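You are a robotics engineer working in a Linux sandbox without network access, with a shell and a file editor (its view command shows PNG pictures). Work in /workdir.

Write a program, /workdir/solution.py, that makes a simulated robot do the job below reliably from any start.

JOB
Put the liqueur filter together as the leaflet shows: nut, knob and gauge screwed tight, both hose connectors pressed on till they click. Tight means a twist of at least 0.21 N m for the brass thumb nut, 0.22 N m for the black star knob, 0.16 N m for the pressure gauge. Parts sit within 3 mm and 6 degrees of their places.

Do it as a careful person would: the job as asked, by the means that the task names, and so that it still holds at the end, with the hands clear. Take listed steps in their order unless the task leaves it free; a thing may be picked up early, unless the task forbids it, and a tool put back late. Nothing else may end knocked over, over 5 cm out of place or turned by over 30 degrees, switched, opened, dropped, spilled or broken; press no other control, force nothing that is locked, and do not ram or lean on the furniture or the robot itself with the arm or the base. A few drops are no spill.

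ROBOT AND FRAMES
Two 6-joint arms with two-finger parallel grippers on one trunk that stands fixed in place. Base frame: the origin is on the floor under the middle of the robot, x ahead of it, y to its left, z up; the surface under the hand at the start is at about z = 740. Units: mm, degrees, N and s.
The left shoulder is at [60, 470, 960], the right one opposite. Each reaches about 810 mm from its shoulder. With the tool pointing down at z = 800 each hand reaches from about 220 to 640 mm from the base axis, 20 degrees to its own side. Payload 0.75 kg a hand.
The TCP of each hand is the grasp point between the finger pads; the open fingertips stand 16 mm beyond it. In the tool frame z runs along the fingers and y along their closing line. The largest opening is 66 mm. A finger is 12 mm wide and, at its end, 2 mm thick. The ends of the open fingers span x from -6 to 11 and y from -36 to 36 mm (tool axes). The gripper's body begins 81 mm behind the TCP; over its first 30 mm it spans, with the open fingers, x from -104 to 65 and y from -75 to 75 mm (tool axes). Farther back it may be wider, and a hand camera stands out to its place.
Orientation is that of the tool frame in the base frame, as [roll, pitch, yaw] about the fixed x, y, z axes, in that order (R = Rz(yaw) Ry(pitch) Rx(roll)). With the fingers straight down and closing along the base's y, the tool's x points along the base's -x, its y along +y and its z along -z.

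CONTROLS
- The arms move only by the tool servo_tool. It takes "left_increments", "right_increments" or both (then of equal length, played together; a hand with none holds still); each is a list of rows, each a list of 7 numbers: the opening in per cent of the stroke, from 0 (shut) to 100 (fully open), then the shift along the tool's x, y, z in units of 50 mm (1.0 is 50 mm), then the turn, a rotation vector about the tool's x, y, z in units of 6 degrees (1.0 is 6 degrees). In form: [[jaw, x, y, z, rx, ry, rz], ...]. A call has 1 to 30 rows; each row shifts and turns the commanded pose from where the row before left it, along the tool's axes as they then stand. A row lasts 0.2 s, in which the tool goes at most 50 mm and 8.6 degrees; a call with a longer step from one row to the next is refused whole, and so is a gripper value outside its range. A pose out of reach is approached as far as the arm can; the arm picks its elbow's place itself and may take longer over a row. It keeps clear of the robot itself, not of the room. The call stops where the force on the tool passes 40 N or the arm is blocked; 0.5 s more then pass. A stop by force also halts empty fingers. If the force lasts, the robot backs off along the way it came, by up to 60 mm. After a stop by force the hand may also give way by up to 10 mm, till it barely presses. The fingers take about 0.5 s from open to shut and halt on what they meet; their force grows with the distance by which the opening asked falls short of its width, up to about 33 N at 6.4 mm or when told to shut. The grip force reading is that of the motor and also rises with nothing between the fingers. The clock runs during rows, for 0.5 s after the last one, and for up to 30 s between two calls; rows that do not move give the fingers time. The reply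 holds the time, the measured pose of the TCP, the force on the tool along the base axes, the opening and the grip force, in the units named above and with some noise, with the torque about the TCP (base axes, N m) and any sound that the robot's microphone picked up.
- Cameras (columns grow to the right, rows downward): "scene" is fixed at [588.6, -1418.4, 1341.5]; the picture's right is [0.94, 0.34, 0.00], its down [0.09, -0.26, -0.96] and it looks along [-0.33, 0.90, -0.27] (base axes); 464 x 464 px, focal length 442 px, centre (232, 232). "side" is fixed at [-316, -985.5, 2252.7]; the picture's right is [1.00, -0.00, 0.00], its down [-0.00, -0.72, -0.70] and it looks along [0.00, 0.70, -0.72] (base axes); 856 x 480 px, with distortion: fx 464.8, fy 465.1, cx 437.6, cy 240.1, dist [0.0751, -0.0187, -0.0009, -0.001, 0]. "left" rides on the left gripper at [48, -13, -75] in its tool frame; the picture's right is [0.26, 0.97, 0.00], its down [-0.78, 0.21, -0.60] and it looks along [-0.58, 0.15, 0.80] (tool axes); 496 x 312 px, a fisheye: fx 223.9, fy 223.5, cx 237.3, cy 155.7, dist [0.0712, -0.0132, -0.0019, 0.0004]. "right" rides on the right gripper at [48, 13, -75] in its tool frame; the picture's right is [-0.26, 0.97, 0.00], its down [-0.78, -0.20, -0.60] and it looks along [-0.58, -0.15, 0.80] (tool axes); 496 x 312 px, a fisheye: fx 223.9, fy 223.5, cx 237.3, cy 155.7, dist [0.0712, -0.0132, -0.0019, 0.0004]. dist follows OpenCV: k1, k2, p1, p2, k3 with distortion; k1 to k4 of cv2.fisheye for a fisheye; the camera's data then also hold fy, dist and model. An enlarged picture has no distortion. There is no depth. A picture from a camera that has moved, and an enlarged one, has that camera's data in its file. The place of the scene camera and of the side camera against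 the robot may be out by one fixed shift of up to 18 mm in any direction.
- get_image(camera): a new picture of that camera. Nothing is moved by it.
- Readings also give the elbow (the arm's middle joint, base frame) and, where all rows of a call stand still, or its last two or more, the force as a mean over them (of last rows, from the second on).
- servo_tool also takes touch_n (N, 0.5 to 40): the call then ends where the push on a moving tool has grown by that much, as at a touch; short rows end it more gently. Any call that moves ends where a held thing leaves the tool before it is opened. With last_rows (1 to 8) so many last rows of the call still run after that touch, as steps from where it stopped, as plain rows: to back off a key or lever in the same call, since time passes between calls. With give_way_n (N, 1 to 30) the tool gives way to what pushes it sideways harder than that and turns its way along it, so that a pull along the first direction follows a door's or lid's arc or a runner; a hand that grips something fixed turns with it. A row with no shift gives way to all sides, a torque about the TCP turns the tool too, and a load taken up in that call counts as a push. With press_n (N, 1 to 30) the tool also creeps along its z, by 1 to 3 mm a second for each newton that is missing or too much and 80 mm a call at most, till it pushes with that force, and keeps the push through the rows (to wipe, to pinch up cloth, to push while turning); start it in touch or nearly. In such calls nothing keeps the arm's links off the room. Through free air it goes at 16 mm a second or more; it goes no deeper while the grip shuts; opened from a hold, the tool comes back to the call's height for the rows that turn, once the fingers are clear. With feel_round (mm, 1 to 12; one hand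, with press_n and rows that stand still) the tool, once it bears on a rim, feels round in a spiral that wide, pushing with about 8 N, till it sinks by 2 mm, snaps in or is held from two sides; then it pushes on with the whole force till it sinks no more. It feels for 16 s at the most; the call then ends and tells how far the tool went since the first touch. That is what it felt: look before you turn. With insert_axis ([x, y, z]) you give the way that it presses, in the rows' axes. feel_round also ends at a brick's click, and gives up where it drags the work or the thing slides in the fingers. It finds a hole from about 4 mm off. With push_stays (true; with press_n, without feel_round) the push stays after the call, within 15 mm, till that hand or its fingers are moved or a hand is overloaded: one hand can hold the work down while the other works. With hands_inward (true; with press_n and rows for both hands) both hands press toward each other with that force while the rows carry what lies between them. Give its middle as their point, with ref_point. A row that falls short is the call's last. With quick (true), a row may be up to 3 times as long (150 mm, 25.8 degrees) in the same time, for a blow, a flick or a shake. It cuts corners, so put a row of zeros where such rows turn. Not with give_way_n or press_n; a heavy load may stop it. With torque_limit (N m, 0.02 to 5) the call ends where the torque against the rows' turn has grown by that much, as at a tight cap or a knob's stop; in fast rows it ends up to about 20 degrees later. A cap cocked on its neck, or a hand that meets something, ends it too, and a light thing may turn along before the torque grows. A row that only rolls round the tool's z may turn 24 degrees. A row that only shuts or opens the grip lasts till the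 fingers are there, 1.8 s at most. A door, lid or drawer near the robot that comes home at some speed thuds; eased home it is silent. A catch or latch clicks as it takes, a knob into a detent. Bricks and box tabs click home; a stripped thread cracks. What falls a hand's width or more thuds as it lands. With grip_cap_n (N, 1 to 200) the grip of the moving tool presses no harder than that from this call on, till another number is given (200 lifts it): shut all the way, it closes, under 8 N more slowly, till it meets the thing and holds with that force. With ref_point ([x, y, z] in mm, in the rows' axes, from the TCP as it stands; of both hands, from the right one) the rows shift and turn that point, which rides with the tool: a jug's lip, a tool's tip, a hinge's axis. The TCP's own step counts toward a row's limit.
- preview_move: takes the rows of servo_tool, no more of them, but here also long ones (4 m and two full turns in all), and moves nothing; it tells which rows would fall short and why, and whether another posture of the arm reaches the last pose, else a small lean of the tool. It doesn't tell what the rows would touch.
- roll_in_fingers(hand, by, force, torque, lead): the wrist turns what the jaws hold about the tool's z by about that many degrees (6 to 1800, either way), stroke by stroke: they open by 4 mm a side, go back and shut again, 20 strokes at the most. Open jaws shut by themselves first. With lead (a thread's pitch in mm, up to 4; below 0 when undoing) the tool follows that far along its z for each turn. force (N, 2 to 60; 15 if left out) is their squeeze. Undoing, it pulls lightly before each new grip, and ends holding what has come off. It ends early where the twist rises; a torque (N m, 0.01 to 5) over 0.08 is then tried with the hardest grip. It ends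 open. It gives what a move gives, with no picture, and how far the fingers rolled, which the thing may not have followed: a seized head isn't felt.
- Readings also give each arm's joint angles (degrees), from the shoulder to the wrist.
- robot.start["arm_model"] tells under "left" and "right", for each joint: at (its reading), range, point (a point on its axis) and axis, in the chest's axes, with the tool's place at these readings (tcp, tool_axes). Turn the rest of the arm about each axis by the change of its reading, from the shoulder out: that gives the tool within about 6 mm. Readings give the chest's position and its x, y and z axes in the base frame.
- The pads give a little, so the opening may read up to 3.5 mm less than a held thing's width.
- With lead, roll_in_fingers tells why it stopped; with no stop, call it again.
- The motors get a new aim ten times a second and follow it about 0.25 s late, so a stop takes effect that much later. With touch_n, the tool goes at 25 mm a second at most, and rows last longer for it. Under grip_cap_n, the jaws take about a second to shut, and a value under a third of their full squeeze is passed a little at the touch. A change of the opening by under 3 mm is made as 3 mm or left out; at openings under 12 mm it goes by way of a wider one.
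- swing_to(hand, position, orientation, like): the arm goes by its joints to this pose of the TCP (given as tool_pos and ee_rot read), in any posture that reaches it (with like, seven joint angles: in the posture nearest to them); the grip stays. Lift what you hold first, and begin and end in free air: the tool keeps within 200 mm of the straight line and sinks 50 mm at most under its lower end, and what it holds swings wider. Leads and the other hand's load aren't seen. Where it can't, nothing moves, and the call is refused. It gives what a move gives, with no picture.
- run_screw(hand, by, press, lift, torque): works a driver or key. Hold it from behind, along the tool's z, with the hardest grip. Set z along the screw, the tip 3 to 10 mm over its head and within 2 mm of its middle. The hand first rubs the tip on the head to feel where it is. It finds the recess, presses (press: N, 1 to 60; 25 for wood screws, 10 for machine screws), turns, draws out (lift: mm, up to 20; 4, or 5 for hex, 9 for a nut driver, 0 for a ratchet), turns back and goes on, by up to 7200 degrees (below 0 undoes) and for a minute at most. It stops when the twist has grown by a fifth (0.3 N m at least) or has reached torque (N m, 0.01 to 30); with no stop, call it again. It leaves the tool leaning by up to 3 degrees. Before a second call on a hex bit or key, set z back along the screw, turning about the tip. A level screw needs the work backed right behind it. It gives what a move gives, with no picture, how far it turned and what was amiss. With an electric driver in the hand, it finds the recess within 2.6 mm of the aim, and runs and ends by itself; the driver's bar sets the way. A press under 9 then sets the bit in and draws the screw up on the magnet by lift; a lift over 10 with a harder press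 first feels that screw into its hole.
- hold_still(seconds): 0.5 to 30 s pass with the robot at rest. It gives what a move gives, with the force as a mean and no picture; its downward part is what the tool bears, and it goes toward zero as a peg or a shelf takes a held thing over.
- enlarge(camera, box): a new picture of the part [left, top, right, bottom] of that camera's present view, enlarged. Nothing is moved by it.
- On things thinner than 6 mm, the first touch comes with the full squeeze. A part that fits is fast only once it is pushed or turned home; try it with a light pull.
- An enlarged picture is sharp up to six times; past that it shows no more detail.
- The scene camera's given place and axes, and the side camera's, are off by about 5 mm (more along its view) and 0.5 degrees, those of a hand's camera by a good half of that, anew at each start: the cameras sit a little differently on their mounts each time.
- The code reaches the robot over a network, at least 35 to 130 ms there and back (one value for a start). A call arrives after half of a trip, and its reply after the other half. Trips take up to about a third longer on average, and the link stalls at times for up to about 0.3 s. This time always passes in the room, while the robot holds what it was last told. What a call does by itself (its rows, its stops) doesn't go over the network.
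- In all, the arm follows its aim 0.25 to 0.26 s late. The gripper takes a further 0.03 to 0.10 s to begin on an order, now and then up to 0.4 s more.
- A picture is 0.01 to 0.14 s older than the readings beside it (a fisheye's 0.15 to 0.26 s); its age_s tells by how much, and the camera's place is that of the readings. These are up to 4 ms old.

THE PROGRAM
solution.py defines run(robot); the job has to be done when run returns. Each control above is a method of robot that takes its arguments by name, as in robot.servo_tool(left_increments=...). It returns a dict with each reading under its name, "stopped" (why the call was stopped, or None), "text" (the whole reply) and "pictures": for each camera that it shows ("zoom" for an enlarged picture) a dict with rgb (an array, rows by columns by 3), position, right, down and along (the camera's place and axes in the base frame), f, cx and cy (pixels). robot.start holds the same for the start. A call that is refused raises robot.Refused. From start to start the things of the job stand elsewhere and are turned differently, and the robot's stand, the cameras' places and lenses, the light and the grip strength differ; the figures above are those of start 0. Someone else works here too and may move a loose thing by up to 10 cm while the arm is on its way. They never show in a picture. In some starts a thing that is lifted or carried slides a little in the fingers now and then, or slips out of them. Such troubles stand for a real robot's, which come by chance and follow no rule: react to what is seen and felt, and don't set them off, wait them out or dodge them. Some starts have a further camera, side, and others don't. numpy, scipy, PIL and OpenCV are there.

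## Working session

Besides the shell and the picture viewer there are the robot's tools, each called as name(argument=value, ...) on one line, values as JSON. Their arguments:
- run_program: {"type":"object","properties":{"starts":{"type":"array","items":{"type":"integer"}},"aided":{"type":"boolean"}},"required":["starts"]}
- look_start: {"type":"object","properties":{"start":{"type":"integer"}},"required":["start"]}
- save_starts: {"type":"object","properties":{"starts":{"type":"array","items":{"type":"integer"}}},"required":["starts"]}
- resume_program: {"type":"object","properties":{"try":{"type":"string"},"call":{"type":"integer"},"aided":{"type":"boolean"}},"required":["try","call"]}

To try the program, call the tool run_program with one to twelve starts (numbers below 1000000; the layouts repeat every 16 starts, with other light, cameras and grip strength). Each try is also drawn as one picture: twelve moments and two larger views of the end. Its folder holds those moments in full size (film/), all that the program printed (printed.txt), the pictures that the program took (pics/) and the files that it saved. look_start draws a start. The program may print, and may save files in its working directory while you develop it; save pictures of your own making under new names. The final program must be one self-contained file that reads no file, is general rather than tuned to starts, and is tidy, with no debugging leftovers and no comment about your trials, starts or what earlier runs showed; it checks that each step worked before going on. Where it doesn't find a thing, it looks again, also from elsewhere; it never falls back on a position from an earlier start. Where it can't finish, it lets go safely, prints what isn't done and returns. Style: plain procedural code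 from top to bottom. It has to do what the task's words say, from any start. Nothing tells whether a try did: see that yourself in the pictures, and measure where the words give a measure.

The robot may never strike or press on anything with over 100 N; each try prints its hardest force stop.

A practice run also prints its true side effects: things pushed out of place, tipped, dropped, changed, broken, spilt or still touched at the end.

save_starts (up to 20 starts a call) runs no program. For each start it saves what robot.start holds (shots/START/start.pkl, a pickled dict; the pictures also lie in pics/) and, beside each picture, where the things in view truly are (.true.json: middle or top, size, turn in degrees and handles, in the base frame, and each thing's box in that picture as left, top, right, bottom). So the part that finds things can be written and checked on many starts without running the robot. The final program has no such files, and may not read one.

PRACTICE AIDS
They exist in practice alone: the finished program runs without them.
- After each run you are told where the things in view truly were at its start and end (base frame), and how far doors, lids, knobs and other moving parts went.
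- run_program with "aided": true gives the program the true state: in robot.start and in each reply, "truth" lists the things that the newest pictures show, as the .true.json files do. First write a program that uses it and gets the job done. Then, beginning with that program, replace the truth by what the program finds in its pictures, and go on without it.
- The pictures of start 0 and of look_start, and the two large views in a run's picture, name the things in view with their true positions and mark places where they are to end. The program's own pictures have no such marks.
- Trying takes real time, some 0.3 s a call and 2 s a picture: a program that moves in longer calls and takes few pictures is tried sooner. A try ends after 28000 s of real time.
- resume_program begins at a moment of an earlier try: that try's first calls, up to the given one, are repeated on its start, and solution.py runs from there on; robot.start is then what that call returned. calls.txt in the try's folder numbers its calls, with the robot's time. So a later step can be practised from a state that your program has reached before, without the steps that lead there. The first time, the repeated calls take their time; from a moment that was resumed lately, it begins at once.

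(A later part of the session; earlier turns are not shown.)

View /workdir/dev/v.png

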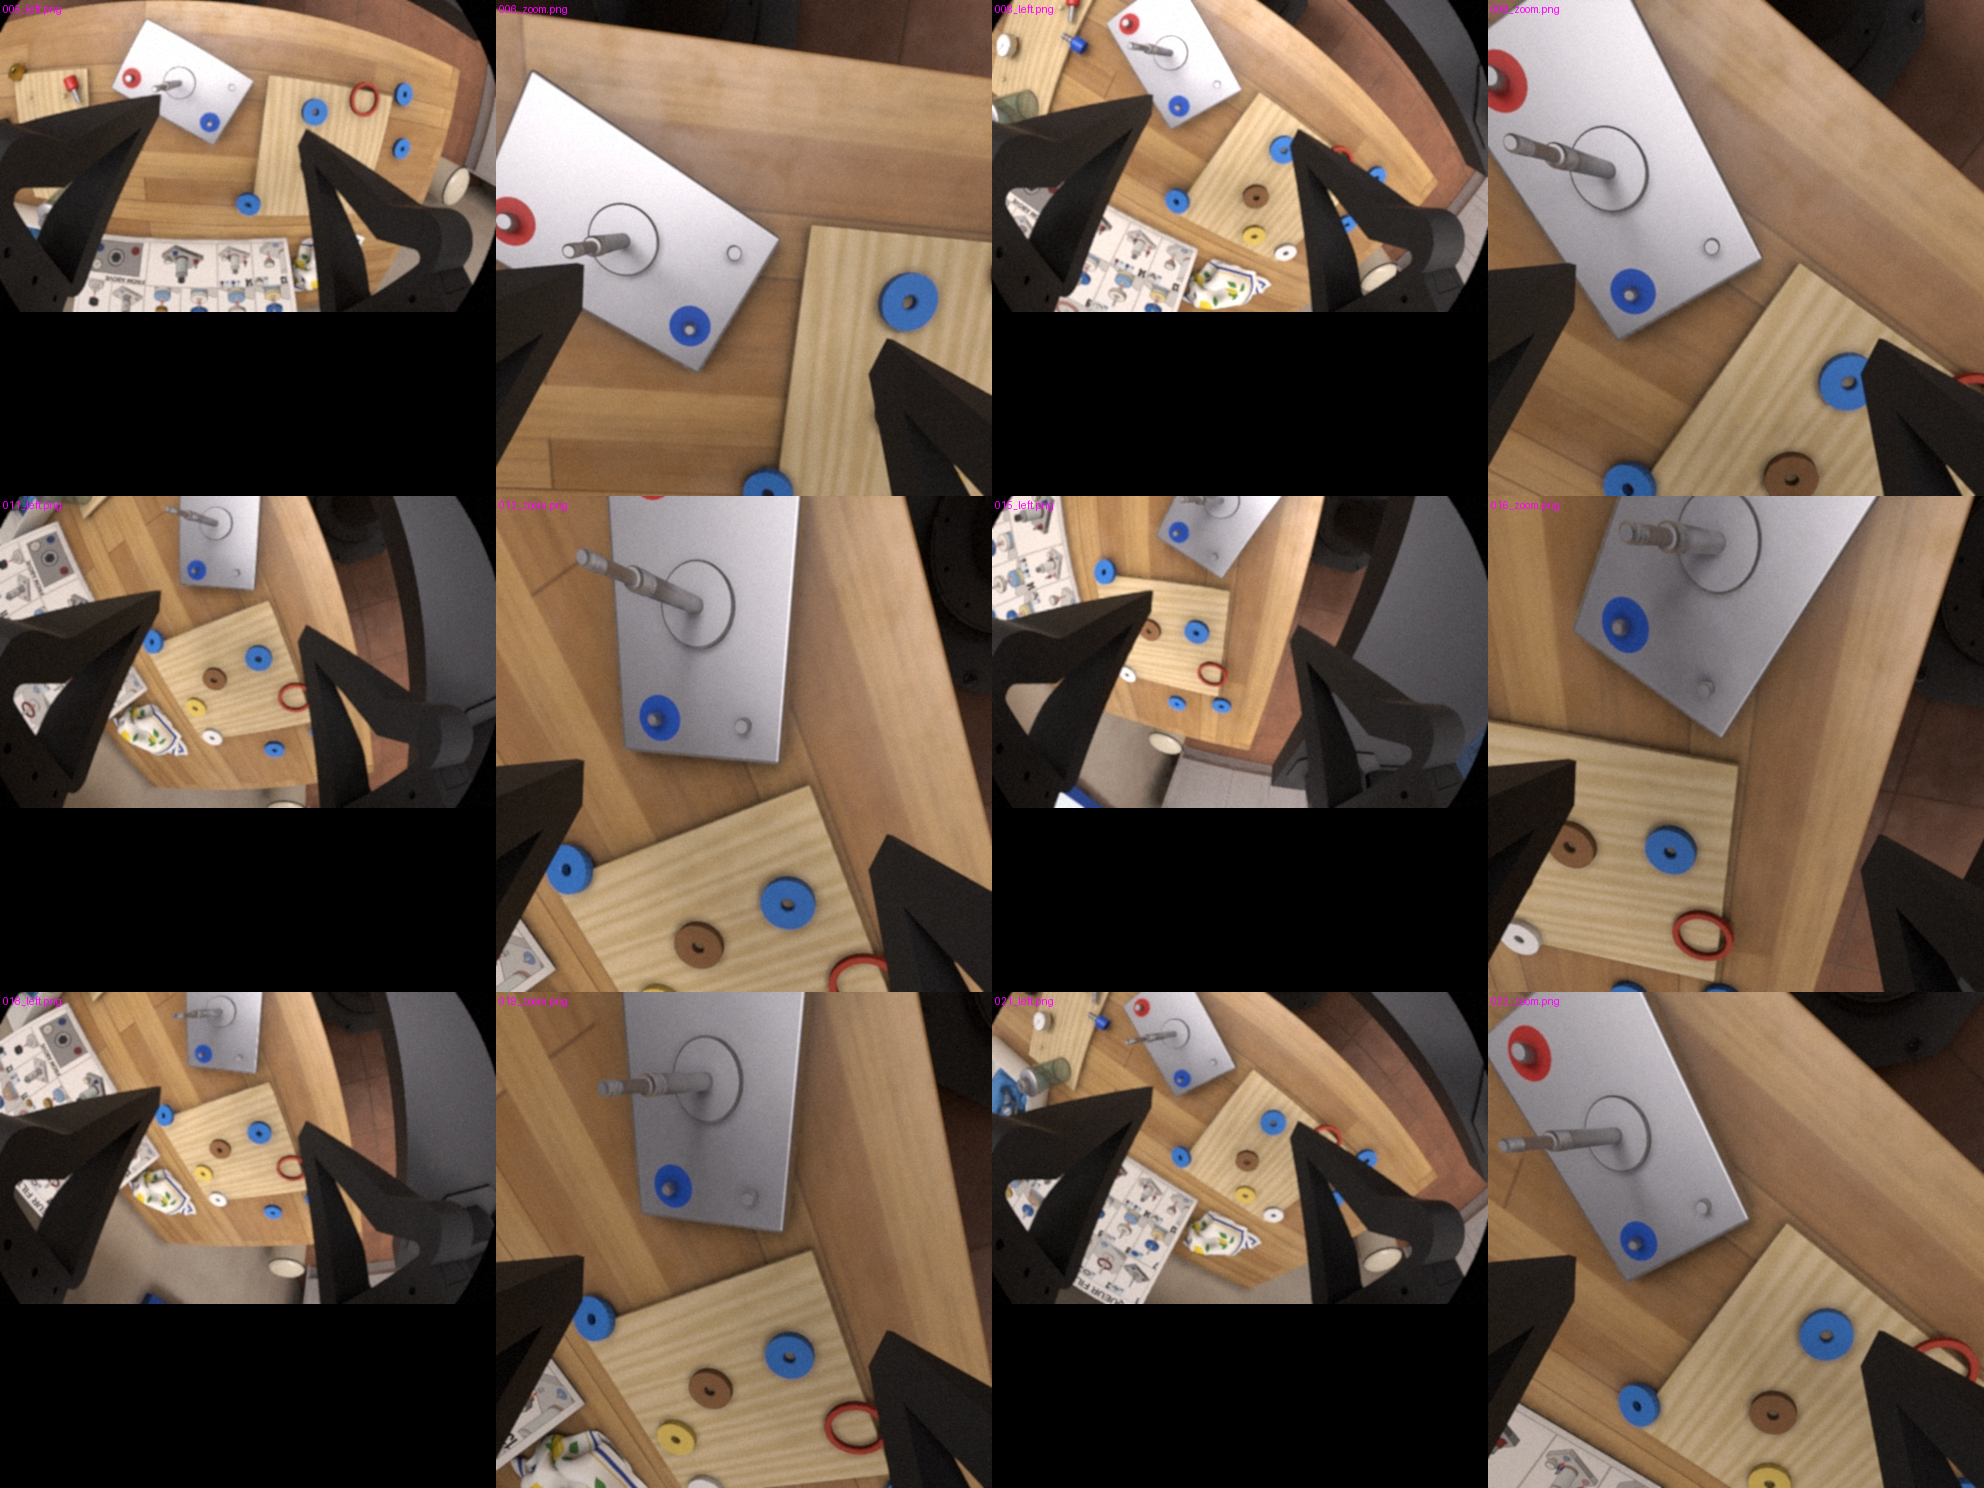

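```bash
cd /workdir
cat > dev/cam0.py <<'E'
import numpy as np, cv2
from scipy.spatial.transform import Rotation as Ro
from scipy.ndimage import map_coordinates
def camR(P):
    M=np.array([P['right'],P['down'],P['along']]).T
    u,s,vt=np.linalg.svd(M); return u@vt
def proj(P,Xc):
    x,y,z=Xc[...,0],Xc[...,1],Xc[...,2]
    if P.get('model')=='fisheye':
        r=np.hypot(x,y)+1e-9; t=np.arctan2(r,z); k=P['dist']; t2=t*t
        d=t*(1+t2*(k[0]+t2*(k[1]+t2*(k[2]+t2*k[3]))))/r
        return np.stack([P['cx']+P['f']*x*d,P['cy']+P['fy']*y*d],-1)
    a,b=x/z,y/z
    if P.get('model')=='radial':
        k=P['dist']; r2=a*a+b*b; g=1+k[0]*r2+k[1]*r2*r2
        a,b=a*g+2*k[2]*a*b+k[3]*(r2+2*a*a),b*g+k[2]*(r2+2*b*b)+2*k[3]*a*b
    return np.stack([P['cx']+P['f']*a,P['cy']+P.get('fy',P['f'])*b],-1)
def w2p(P,X,R=None,p=None):
    R=camR(P) if R is None else R; p=np.array(P['position']) if p is None else p
    return proj(P,(np.asarray(X,float)-p)@R)
E
cat > dev/a1.py <<'E'
import pickle,sys
from cam0 import *
L=pickle.load(open(sys.argv[1]+'/log.pkl','rb'))
truth=L[0][1]['truth']
ims=[]
for h,r,P,e in L[1:]:
    if P.get('model')!='fisheye': continue
    im=cv2.resize(P['rgb'],None,fx=2,fy=2,interpolation=cv2.INTER_CUBIC)
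    for t in truth:
        c=np.array(t['centre']); c[2]=t['foot_top_z'][1]
        u=w2p(P,c)*2+.5; cv2.circle(im,(int(u[0]),int(u[1])),3,(0,255,0),-1)
    ims.append(im)
sel=[ims[i] for i in (1,3,8,22,24,29)]
cv2.imwrite('/workdir/dev/v.png',np.vstack([np.hstack(sel[i:i+2]) for i in (0,2,4)])[...,::-1])
E
cd dev; python3 a1.py ../runs/004_start7
```

```text
(no output)
```

View /workdir/dev/v.png

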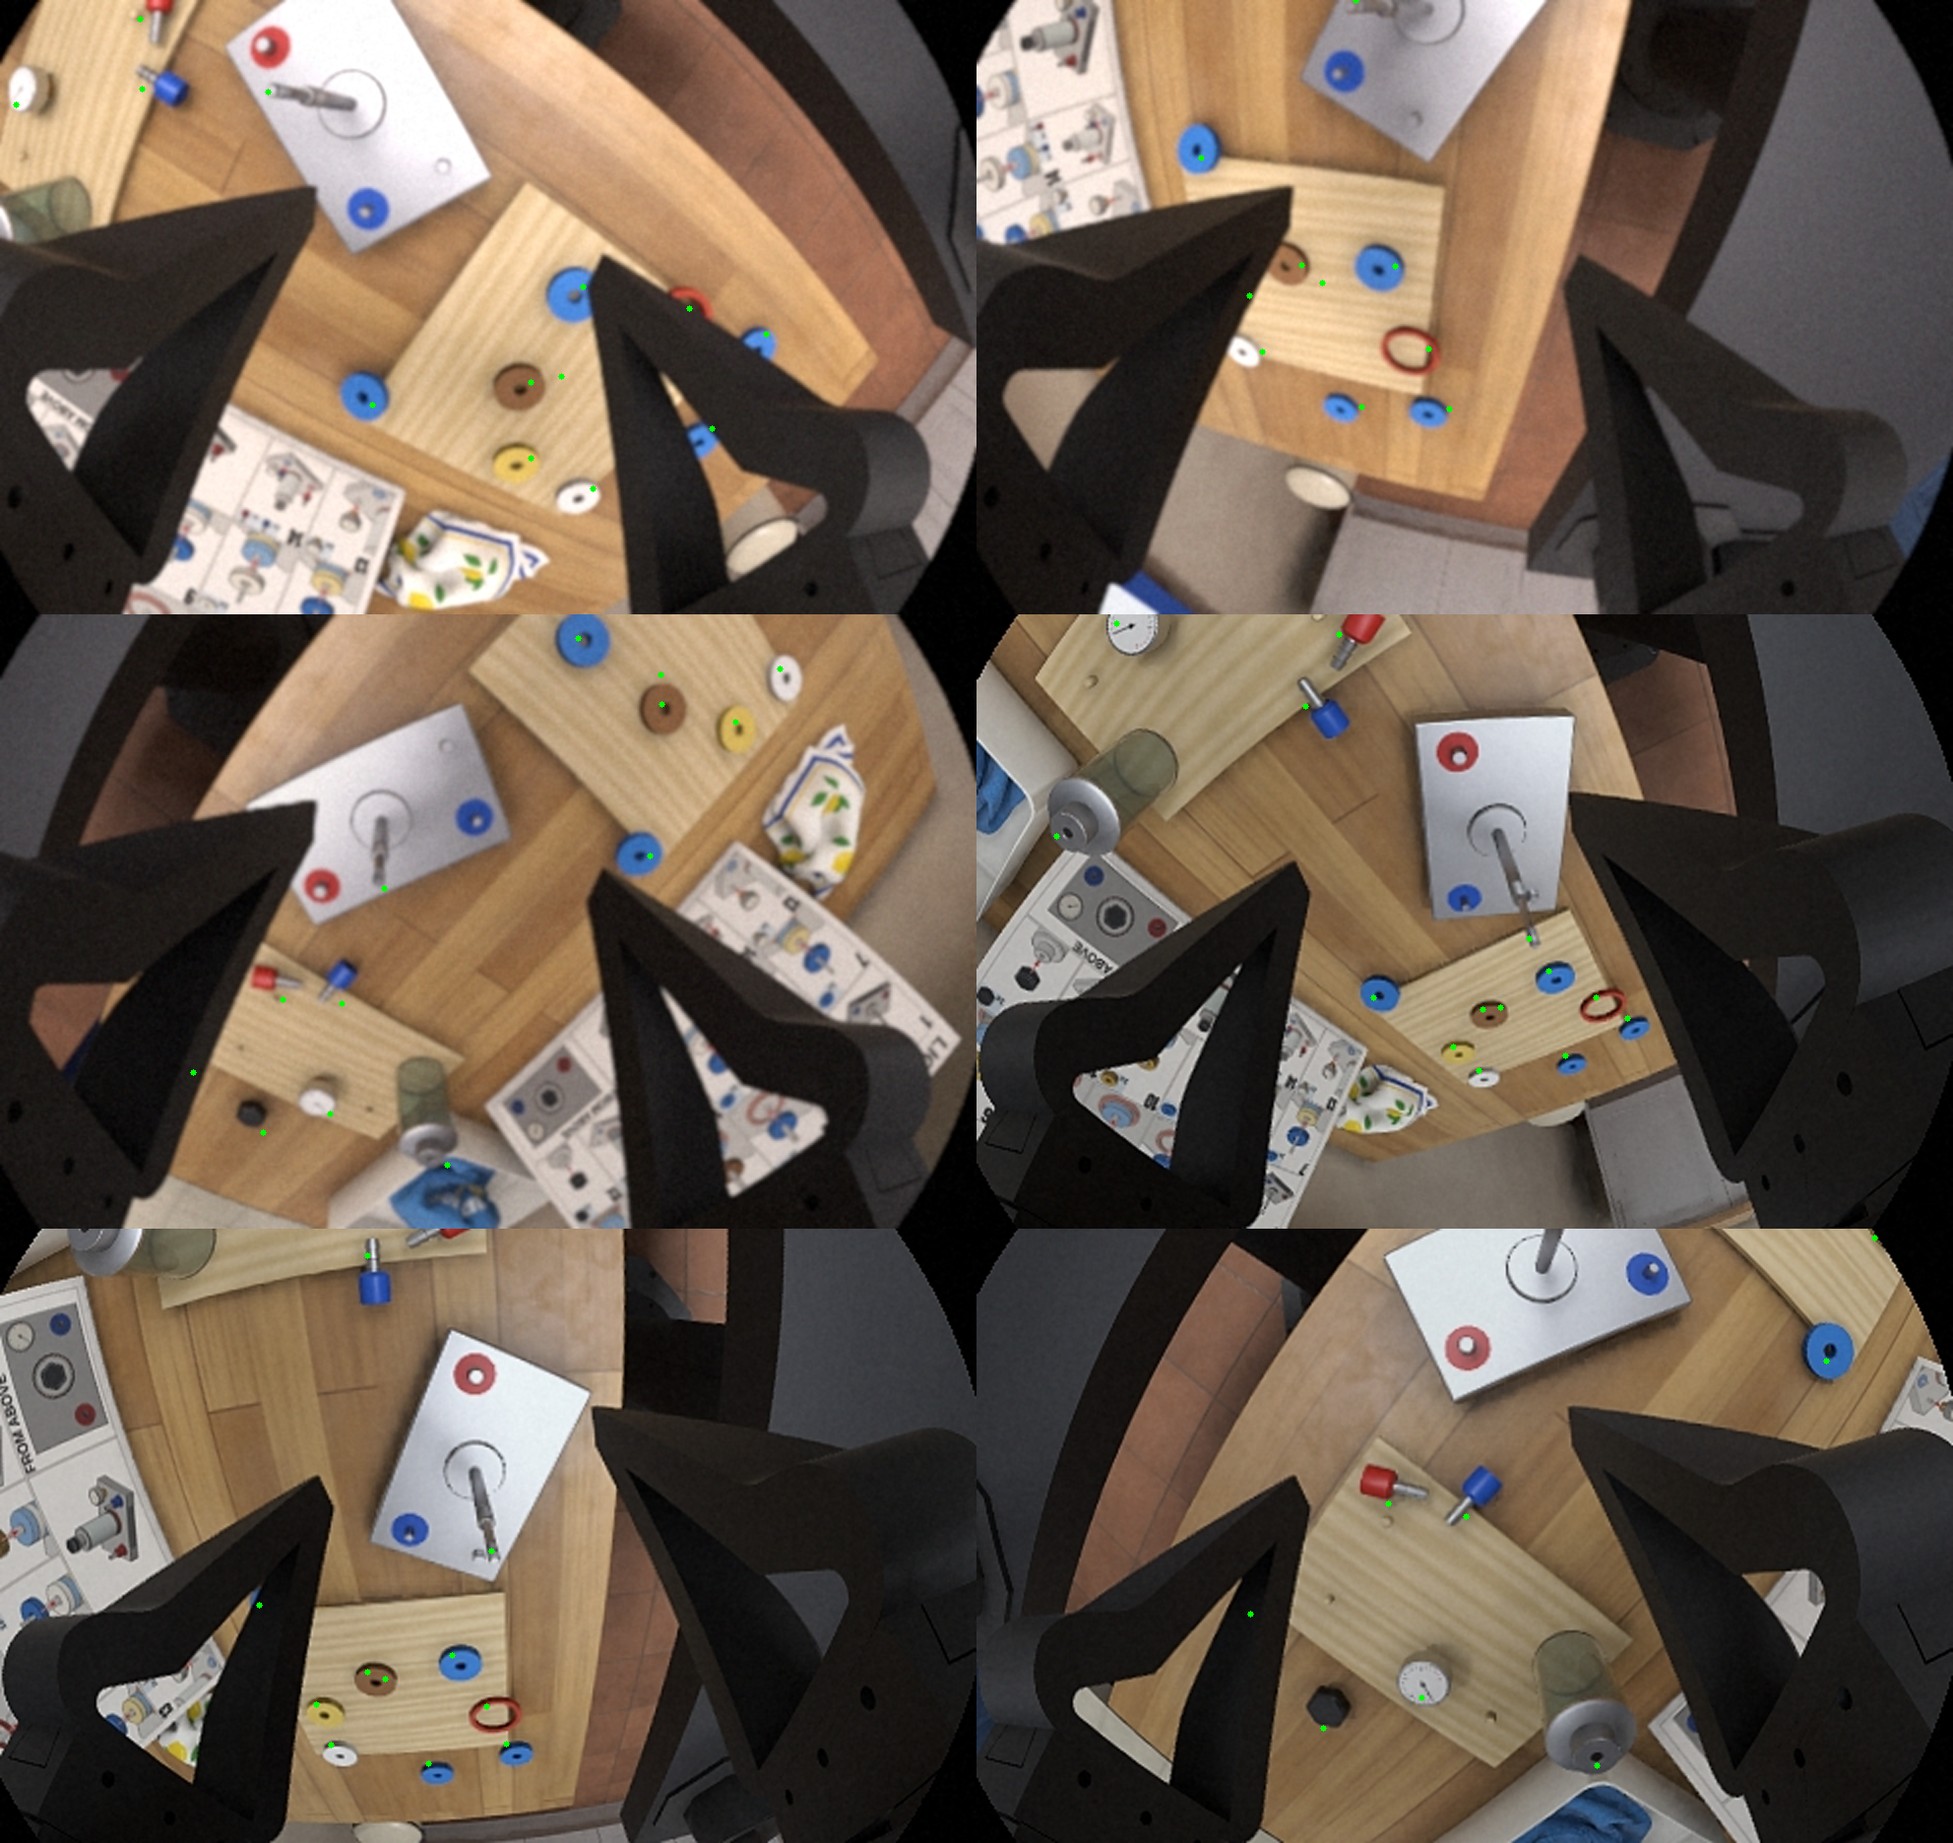

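```bash
cd /workdir/dev; cat > fit0.py <<'E'
from cam0 import *
from scipy.ndimage import gaussian_filter1d
# a model: dict(cyl=[(x,y,z0,z1,r0,r1)], circ=[(x,y,z,r)], box=(hx,hy,z0,z1) or None)
def samples(M,c,step=3.0,seed=None):
    "points, tangents and a tag of the model's edges as seen from c (object frame)"
    Ps,Ts=[],[]
    for k,(x,y,z,r) in enumerate(M['circ']):
        n=M.get('n',{}).get(k) or max(12,int(2*np.pi*round(r/4+.5)*4/step)); a=np.arange(n)*2*np.pi/n
        Ps.append(np.c_[x+r*np.cos(a),y+r*np.sin(a),np.full(n,z)]); Ts.append(np.c_[-np.sin(a),np.cos(a),0*a])
    for x,y,z0,z1,r0,r1,n in M['sil']:
        d=np.hypot(c[0]-x,c[1]-y); a0=np.arctan2(c[1]-y,c[0]-x)
        rc=r0+(r1-r0)*(c[2]-z0)/(z1-z0); q=np.clip(rc/d,-1,1); t=(np.arange(n)+.5)/n
        for s in(1,-1):
            a=a0+s*np.arccos(q); A=np.array([x+r0*np.cos(a),y+r0*np.sin(a),z0]); B=np.array([x+r1*np.cos(a),y+r1*np.sin(a),z1])
            Ps.append(A+t[:,None]*(B-A)); Ts.append(np.tile((B-A)/np.linalg.norm(B-A),(n,1)))
    for A,B,n in M.get('lines',[]):
        A=np.array(A,float);B=np.array(B,float);t=(np.arange(n)+.5)/n
        Ps.append(A+t[:,None]*(B-A)); Ts.append(np.tile((B-A)/np.linalg.norm(B-A),(n,1)))
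    return np.vstack(Ps),np.vstack(Ts)
def hidden(M,X,c,eps=0.4):
    D=c-X; H=np.zeros(len(X),bool)
    for x,y,z0,z1,r in M['occ']:
        r=r-eps; px,py=X[:,0]-x,X[:,1]-y
        a=D[:,0]**2+D[:,1]**2+1e-9; b=px*D[:,0]+py*D[:,1]; q=b*b-a*(px*px+py*py-r*r); s=np.sqrt(np.maximum(q,0))
        dz=np.where(abs(D[:,2])<1e-9,1e-9,D[:,2]); ta,tb=(z0+eps-X[:,2])/dz,(z1-eps-X[:,2])/dz
        lo=np.maximum(np.maximum((-b-s)/a,np.minimum(ta,tb)),0); hi=np.minimum(np.minimum((-b+s)/a,np.maximum(ta,tb)),1)
        H|=(q>0)&(hi>lo)
    if 'box' in M:
        lo_,hi_=np.array(M['box'][0])+eps,np.array(M['box'][1])-eps
        d=np.where(abs(D)<1e-9,1e-9,D); ta,tb=(lo_-X)/d,(hi_-X)/d
        H|=np.minimum(np.maximum(ta,tb).min(1),1)>np.maximum(np.minimum(ta,tb).max(1),0)
    return H
def draw(im,P,M,R,t,col=(0,255,0),s=1):
    "R,t: object in camera frame"
    c=-R.T@t; X,T=samples(M,c); X=X[~hidden(M,X,c)]
    for u in proj(P,X@R.T+t):
        if abs(u).max()<5000: cv2.circle(im,(int((u[0]*s-.5)*16),int((u[1]*s-.5)*16)),10,col,-1,cv2.LINE_AA,4)
G0=dict(h=20,px=65,py=-30,pr=15,nr=4.5,nh=11,gx=65,gy=32,gr=4.5,gh=10,br=23.5,bh=4,rr=5,t0=98,t1=116,tr=3,top=158,hx=90,hy=57.5)
def base(g):
    g=type('G',(),g); h=g.h
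    cs=[(-g.hx,-g.hy),(g.hx,-g.hy),(g.hx,g.hy),(-g.hx,g.hy)]
    return dict(circ=[(-g.px,g.py,h,g.pr),(g.px,g.py,h,g.pr),(0,0,h+g.bh,g.br),(0,0,g.top,g.tr),(-g.px,g.py,h+g.nh,g.nr),(g.px,g.py,h+g.nh,g.nr),(g.gx,g.gy,h+g.gh,g.gr),(0,0,g.t1,g.rr)],
      n={0:36,1:36,2:40,3:12,4:12,5:12,6:12,7:12},
      sil=[(0,0,h+g.bh+3,g.t0,g.rr,g.rr,16),(0,0,g.t1+4,g.top-2,g.tr,g.tr,14),(-g.px,g.py,h+1,h+g.nh-1,g.nr,g.nr,4),(g.px,g.py,h+1,h+g.nh-1,g.nr,g.nr,4),(g.gx,g.gy,h+1,h+g.gh-1,g.gr,g.gr,4)],
      lines=[((*cs[i],z),(*cs[(i+1)%4],z),30 if i%2==0 else 20) for i in range(4) for z in (h,0)],
      occ=[(0,0,h,h+g.bh,g.br),(0,0,h,g.t1,g.rr),(0,0,h,g.top,g.tr),(-g.px,g.py,h,h+g.nh,g.nr),(g.px,g.py,h,h+g.nh,g.nr),(g.gx,g.gy,h,h+g.gh,g.gr)],
      box=((-g.hx,-g.hy,0),(g.hx,g.hy,h)))
def loadpic(f):
    import json
    P=json.load(open(f[:-4]+'.json')); P['rgb']=cv2.imread(f)[...,::-1].copy(); return P
def incam(P,Rw,pw):
    C=camR(P); return C.T@Rw, C.T@(np.asarray(pw,float)-P['position'])
E
cat > a2.py <<'E'
from fit0 import *
from scipy.optimize import least_squares
# hand-picked points in the 640-px views
P=loadpic('../runs/003_start0/pics/007_zoom.png'); Q=loadpic('../runs/003_start0/pics/006_zoom.png')
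print(P['f'],Q['f'])
for P,s,n in((P,4,'a'),(Q,2,'b')):
    im=cv2.resize(P['rgb'],None,fx=s,fy=s,interpolation=cv2.INTER_CUBIC)
    R,t=incam(P,Ro.from_euler('z',-10,degrees=True).as_matrix(),[442,110,740])
    draw(im,P,base(G0),R,t,s=s)
    cv2.imwrite(f'v{n}.png',im[...,::-1])
E
python3 a2.py
```

```text
2929.1 4968.7
```

View /workdir/dev/va.png

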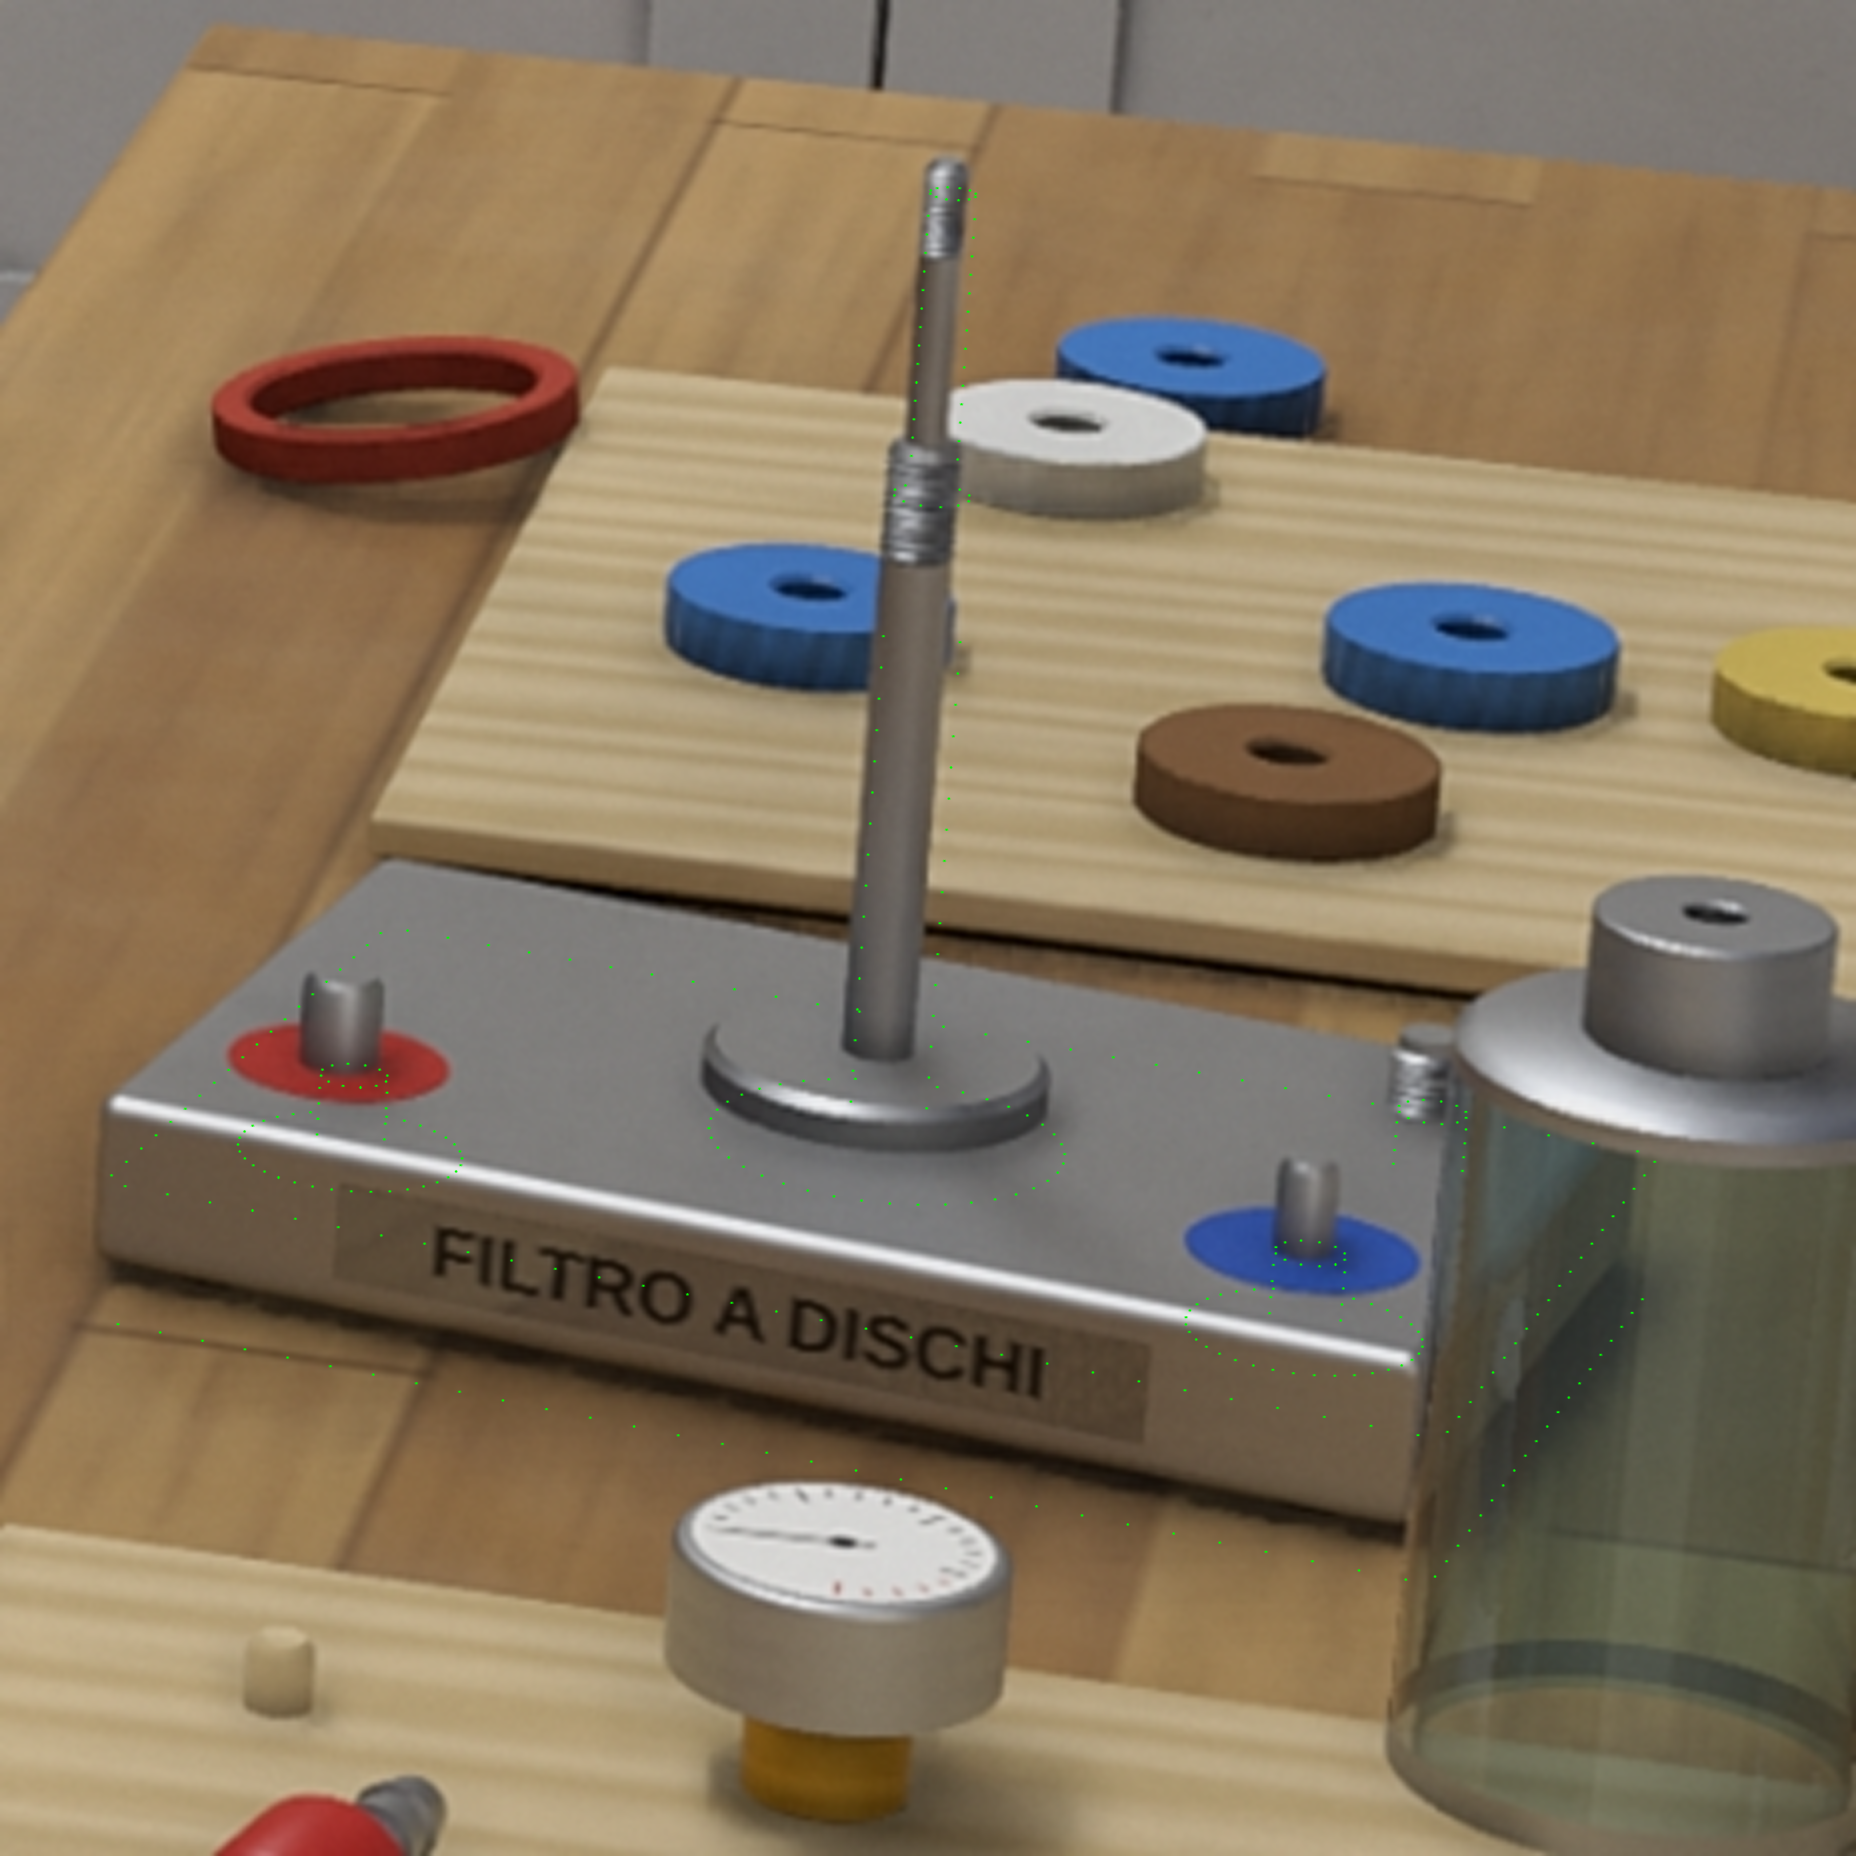

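```bash
cd /workdir/dev; cat >> fit0.py <<'E'
def prep(P):
    if 'img' not in P:
        P['img']=np.sqrt(cv2.GaussianBlur(P['rgb'].astype(np.float32),(0,0),0.7)+6)*16
        g=cv2.GaussianBlur(P['rgb'].max(2),(0,0),1.5); P['dark']=cv2.dilate((g<48).astype(np.uint8),np.ones((5,5),np.uint8))
    return P['img']
def bil(img,uv):
    return cv2.remap(img,(uv[...,0]-.5).astype(np.float32),(uv[...,1]-.5).astype(np.float32),cv2.INTER_LINEAR,borderMode=cv2.BORDER_REPLICATE)
def search(P,u,n,L):
    img=prep(P); s=np.arange(-L-1,L+1.01,.5); tg=np.c_[-n[:,1],n[:,0]]
    pr=sum(bil(img,u[:,None]+s[None,:,None]*n[:,None]+k*tg[:,None]) for k in(-1.2,0,1.2))/3
    g=np.linalg.norm(pr[:,2:]-pr[:,:-2],axis=2); s=s[1:-1]
    pk=(g[:,1:-1]>=g[:,:-2])&(g[:,1:-1]>g[:,2:]); sc=np.where(pk,np.minimum(g[:,1:-1],25)*np.exp(-.5*(s[1:-1]/(.7*L))**2),0)
    i=sc.argmax(1)+1; k=np.arange(len(u)); a,b,c=g[k,i-1],g[k,i],g[k,i+1]
    d=s[i]+.25*(a-c)/np.minimum(a-2*b+c,-1e-6)
    return d,np.where(sc.max(1)>0,b,0)
def measure(P,M,R,t,L):
    c=-R.T@t; X,T=samples(M,c); Xc=X@R.T+t; u=proj(P,Xc); tg=proj(P,Xc+.1*T@R.T)-u
    tg/=np.linalg.norm(tg,axis=1)[:,None]+1e-9; n=np.c_[tg[:,1],-tg[:,0]]; H,W=P['rgb'].shape[:2]; prep(P)
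    ok=~hidden(M,X,c)&(Xc[:,2]>5)&(u>3).all(1)&(u[:,0]<W-3)&(u[:,1]<H-3)
    i=np.where(ok)[0]; i=i[P['dark'][u[i,1].astype(int),u[i,0].astype(int)]==0]
    if len(i)<5: return i,u[i],n[i],np.zeros(len(i))
    d,g=search(P,u[i],n[i],L); w=np.clip((g-2.5)/8,0,1)
    return i,u[i]+d[:,None]*n[i],n[i],w
def fitpose(P,M,R,t,Ls=(12,8,5,3,2,2)):
    for L in Ls:
        i,q,n,w=measure(P,M,R,t,L)
        if len(i)<20: return R,t,0,0
        X=samples(M,-R.T@t)[0][i]
        for it in range(3):
            Y=X@R.T; Xc=Y+t; u=proj(P,Xc); e=((q-u)*n).sum(1)
            G=np.stack([((proj(P,Xc+.05*a)-u)*n).sum(1)/.05 for a in np.eye(3)],1); J=np.c_[np.cross(Y,G),G]
            W=w/(1+(e/max(.25*L,.5))**2)
            dx=np.linalg.solve(J.T@(J*W[:,None])+np.diag([50]*3+[.01]*3),J.T@(W*e)); R=Ro.from_rotvec(dx[:3]).as_matrix()@R; t=t+dx[3:]
    return R,t,float((w*(abs(e)<.8)).mean()),len(i)
E
cat > a3.py <<'E'
from fit0 import *
import pickle
from scipy.optimize import least_squares
g=dict(G0); g.update(h=22,br=22.5,bh=5,rr=4.5,tr=2.5,px=66,py=-29,t0=100)
def blobs(P):
    a=P['rgb'].astype(float)+5; out=[]
    for m in ((a[...,0]>1.9*a[...,1])&(a[...,0]>90),(a[...,2]>1.6*a[...,1])&(a[...,2]>80)):
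        n,l,st,c=cv2.connectedComponentsWithStats(m.astype(np.uint8)); out.append(c[1:][st[1:,4]>25]+.5)
    return out
views=[]
for run in('004_start0','004_start7','004_start10'):
    L=pickle.load(open(f'../runs/{run}/log.pkl','rb')); B=[t for t in L[0][1]['truth'] if t['name']=='filter base'][0]
    Rw=Ro.from_euler('z',B['yaw'],degrees=True).as_matrix(); pw=np.array([*B['centre'][:2],740.])
    for k,(h,r,P,e) in enumerate(L[1:]):
        R,t=incam(P,Rw,pw); M=base(g); best=None
        if P.get('model')=='fisheye':
            if not(0<proj(P,t)[0]<496 and 0<proj(P,t)[1]<312): last=None; continue
            for trial in range(12):
                dR=Ro.from_rotvec(np.random.default_rng(trial).normal(0,.025,3)*(trial>0)).as_matrix()
                o=fitpose(P,M,dR@R,dR@t,(10,7,5,3,2,1.5))
                if best is None or o[2]*o[3]>best[2]*best[3]: best=o
            last=best
        elif last is not None: best=fitpose(P,M,last[0],last[1],(5,3,2,2))
        else: continue
        views.append(dict(run=run,h=h,r=r,P=P,R=best[0],t=best[1],q=best[2],n=best[3],Rw=Rw,pw=pw,k=k))
    print(run,[(round(v['q'],2),v['n']) for v in views if v['run']==run][::3])
for f in('007','006'):
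    P=loadpic(f'../runs/003_start0/pics/{f}_zoom.png'); R,t=incam(P,Ro.from_euler('z',-10,degrees=True).as_matrix(),[442,110,740])
    P['img']=None; del P['img']
    t=t+(np.array([-1.5,-8,0]) if f=='007' else 0)
    o=max((fitpose(P,base(g),R,t+np.array([a,b,0]),(10,7,5,3,2,2)) for a in(-15,-10,-5,0,5,10,15) for b in (-15,-10,-5,0,5,10,15)),key=lambda o:o[2]*o[3]); print(o[2:])
    views.append(dict(run='fix',P=P,R=o[0],t=o[1],q=o[2],n=o[3]))
pickle.dump(views,open('views.pkl','wb'))
E
time python3 a3.py
```

```text
004_start0 [(0.33, 351), (0.3, 281), (0.67, 297), (0.51, 365), (0.31, 340), (0.57, 386), (0.69, 363), (0.48, 348), (0.65, 331), (0.53, 329), (0.27, 342), (0.58, 342), (0.63, 399), (0.59, 399), (0.39, 300), (0.62, 380), (0.58, 347), (0.17, 356), (0.35, 345), (0.22, 325), (0.3, 380), (0.21, 283), (0.33, 374), (0.16, 388), (0.26, 372), (0.38, 165)]
004_start7 [(0.69, 352), (0.49, 329), (0.66, 213), (0.52, 282), (0.58, 336), (0.58, 370), (0.68, 381), (0.44, 324), (0.62, 255), (0.59, 287), (0.68, 296), (0.62, 335), (0.64, 388), (0.54, 398), (0.87, 235), (0.59, 382), (0.8, 401), (0.6, 357), (0.79, 328), (0.6, 319), (0.78, 273), (0.6, 355), (0.73, 399), (0.63, 359), (0.72, 282), (0.56, 197), (0.71, 317)]
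004_start10 [(0.74, 337), (0.43, 305), (0.73, 275), (0.49, 335), (0.3, 400), (0.55, 397), (0.73, 402), (0.54, 390), (0.47, 284), (0.25, 335), (0.36, 313), (0.55, 373), (0.72, 386), (0.6, 400), (0.66, 298), (0.75, 380), (0.65, 361), (0.7, 374), (0.44, 272), (0.6, 293), (0.56, 309), (0.73, 393), (0.62, 310), (0.69, 368), (0.42, 346), (0.43, 157), (0.61, 208)]
(0.44163084030151367, 390)
(0.42665091156959534, 382)
real	0m33.399s
user	0m30.250s
sys	0m2.513s
```

```bash
cd /workdir/dev; cat > a4.py <<'E'
from fit0 import *
import pickle
from scipy.optimize import least_squares
g=dict(G0); g.update(h=22,br=22.5,bh=5,rr=4.5,tr=2.5,px=66,py=-29,t0=100)
V=pickle.load(open('views.pkl','rb'))
S=[v for v in V if v['P'].get('model')!='fisheye' and (v['q']>.5 and v['n']>300 or v['run']=='fix')]
S=S[:-2][::2]+S[-2:]
print(len(S))
keys=['h','px','py','pr','nr','nh','gx','gy','gr','gh','br','bh','rr','t1','tr','top','hy']
for it in range(5):
    M=base(g); H=np.eye(len(keys))*.01; b=np.zeros(len(keys))
    for v in S:
        P=v['P']; R,t,v['q'],v['n']=fitpose(P,M,v['R'],v['t'],(4,3,2)); v['R'],v['t']=R,t
        i,q,n,w=measure(P,M,R,t,4 if it<3 else 2.5); c=-R.T@t; X=samples(M,c)[0][i]; Y=X@R.T; Xc=Y+t; u=proj(P,Xc); e=((q-u)*n).sum(1)
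        G=np.stack([((proj(P,Xc+.05*a)-u)*n).sum(1)/.05 for a in np.eye(3)],1); J=np.c_[np.cross(Y,G),G]
        K=np.stack([(((samples(base({**g,k:g[k]+.01}),c)[0][i]-X)@R.T)*G).sum(1)/.01 for k in keys],1)
        W=np.sqrt(w/(1+(e/1.)**2)); J*=W[:,None]; K*=W[:,None]; e=e*W
        Q=np.linalg.qr(J)[0]; K-=Q@(Q.T@K); H+=K.T@K; b+=K.T@e
    d=np.linalg.solve(H,b)
    for k,x in zip(keys,d): g[k]+=x*1.3
    print({k:round(float(g[k]),1) for k in keys},np.mean([v['q'] for v in S]))
ims=[]
for v in S[::len(S)//5][:5]+S[-2:-1]:
    im=cv2.resize(v['P']['rgb'],None,fx=4/3,fy=4/3,interpolation=cv2.INTER_CUBIC); draw(im,v['P'],base(g),v['R'],v['t'],s=4/3); ims.append(cv2.resize(im,(661,661)))
cv2.imwrite('v.png',np.vstack([np.hstack(ims[:3]),np.hstack(ims[3:6])])[...,::-1])
pickle.dump(g,open('g.pkl','wb'))
E
time python3 a4.py
```

```text
29
{'h': 22.5, 'px': 66.6, 'py': -28.7, 'pr': 15.0, 'nr': 4.4, 'nh': 11.2, 'gx': 65.7, 'gy': 32.1, 'gr': 4.5, 'gh': 10.1, 'br': 22.5, 'bh': 4.5, 'rr': 4.8, 't1': 115.8, 'tr': 2.7, 'top': 157.1, 'hy': 57.4} 0.5804836380070654
{'h': 22.8, 'px': 66.9, 'py': -28.6, 'pr': 15.0, 'nr': 4.3, 'nh': 11.7, 'gx': 66.2, 'gy': 32.2, 'gr': 4.5, 'gh': 10.3, 'br': 22.5, 'bh': 4.2, 'rr': 4.8, 't1': 115.8, 'tr': 2.7, 'top': 156.9, 'hy': 57.3} 0.6321657382208725
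{'h': 23.2, 'px': 67.0, 'py': -28.5, 'pr': 15.0, 'nr': 4.2, 'nh': 12.1, 'gx': 66.5, 'gy': 32.3, 'gr': 4.5, 'gh': 10.6, 'br': 22.5, 'bh': 4.1, 'rr': 4.8, 't1': 115.9, 'tr': 2.8, 'top': 156.9, 'hy': 57.2} 0.6718865468584257
{'h': 23.5, 'px': 67.0, 'py': -28.5, 'pr': 15.0, 'nr': 4.2, 'nh': 12.2, 'gx': 66.6, 'gy': 32.2, 'gr': 4.5, 'gh': 10.9, 'br': 22.4, 'bh': 4.0, 'rr': 4.8, 't1': 115.9, 'tr': 2.8, 'top': 156.8, 'hy': 57.2} 0.6826254232176419
{'h': 23.6, 'px': 67.1, 'py': -28.4, 'pr': 15.0, 'nr': 4.2, 'nh': 12.4, 'gx': 66.6, 'gy': 32.2, 'gr': 4.6, 'gh': 11.2, 'br': 22.3, 'bh': 3.9, 'rr': 4.8, 't1': 115.8, 'tr': 2.8, 'top': 156.5, 'hy': 57.1} 0.6889525836911695
real	0m4.489s
user	0m3.541s
sys	0m0.590s
```

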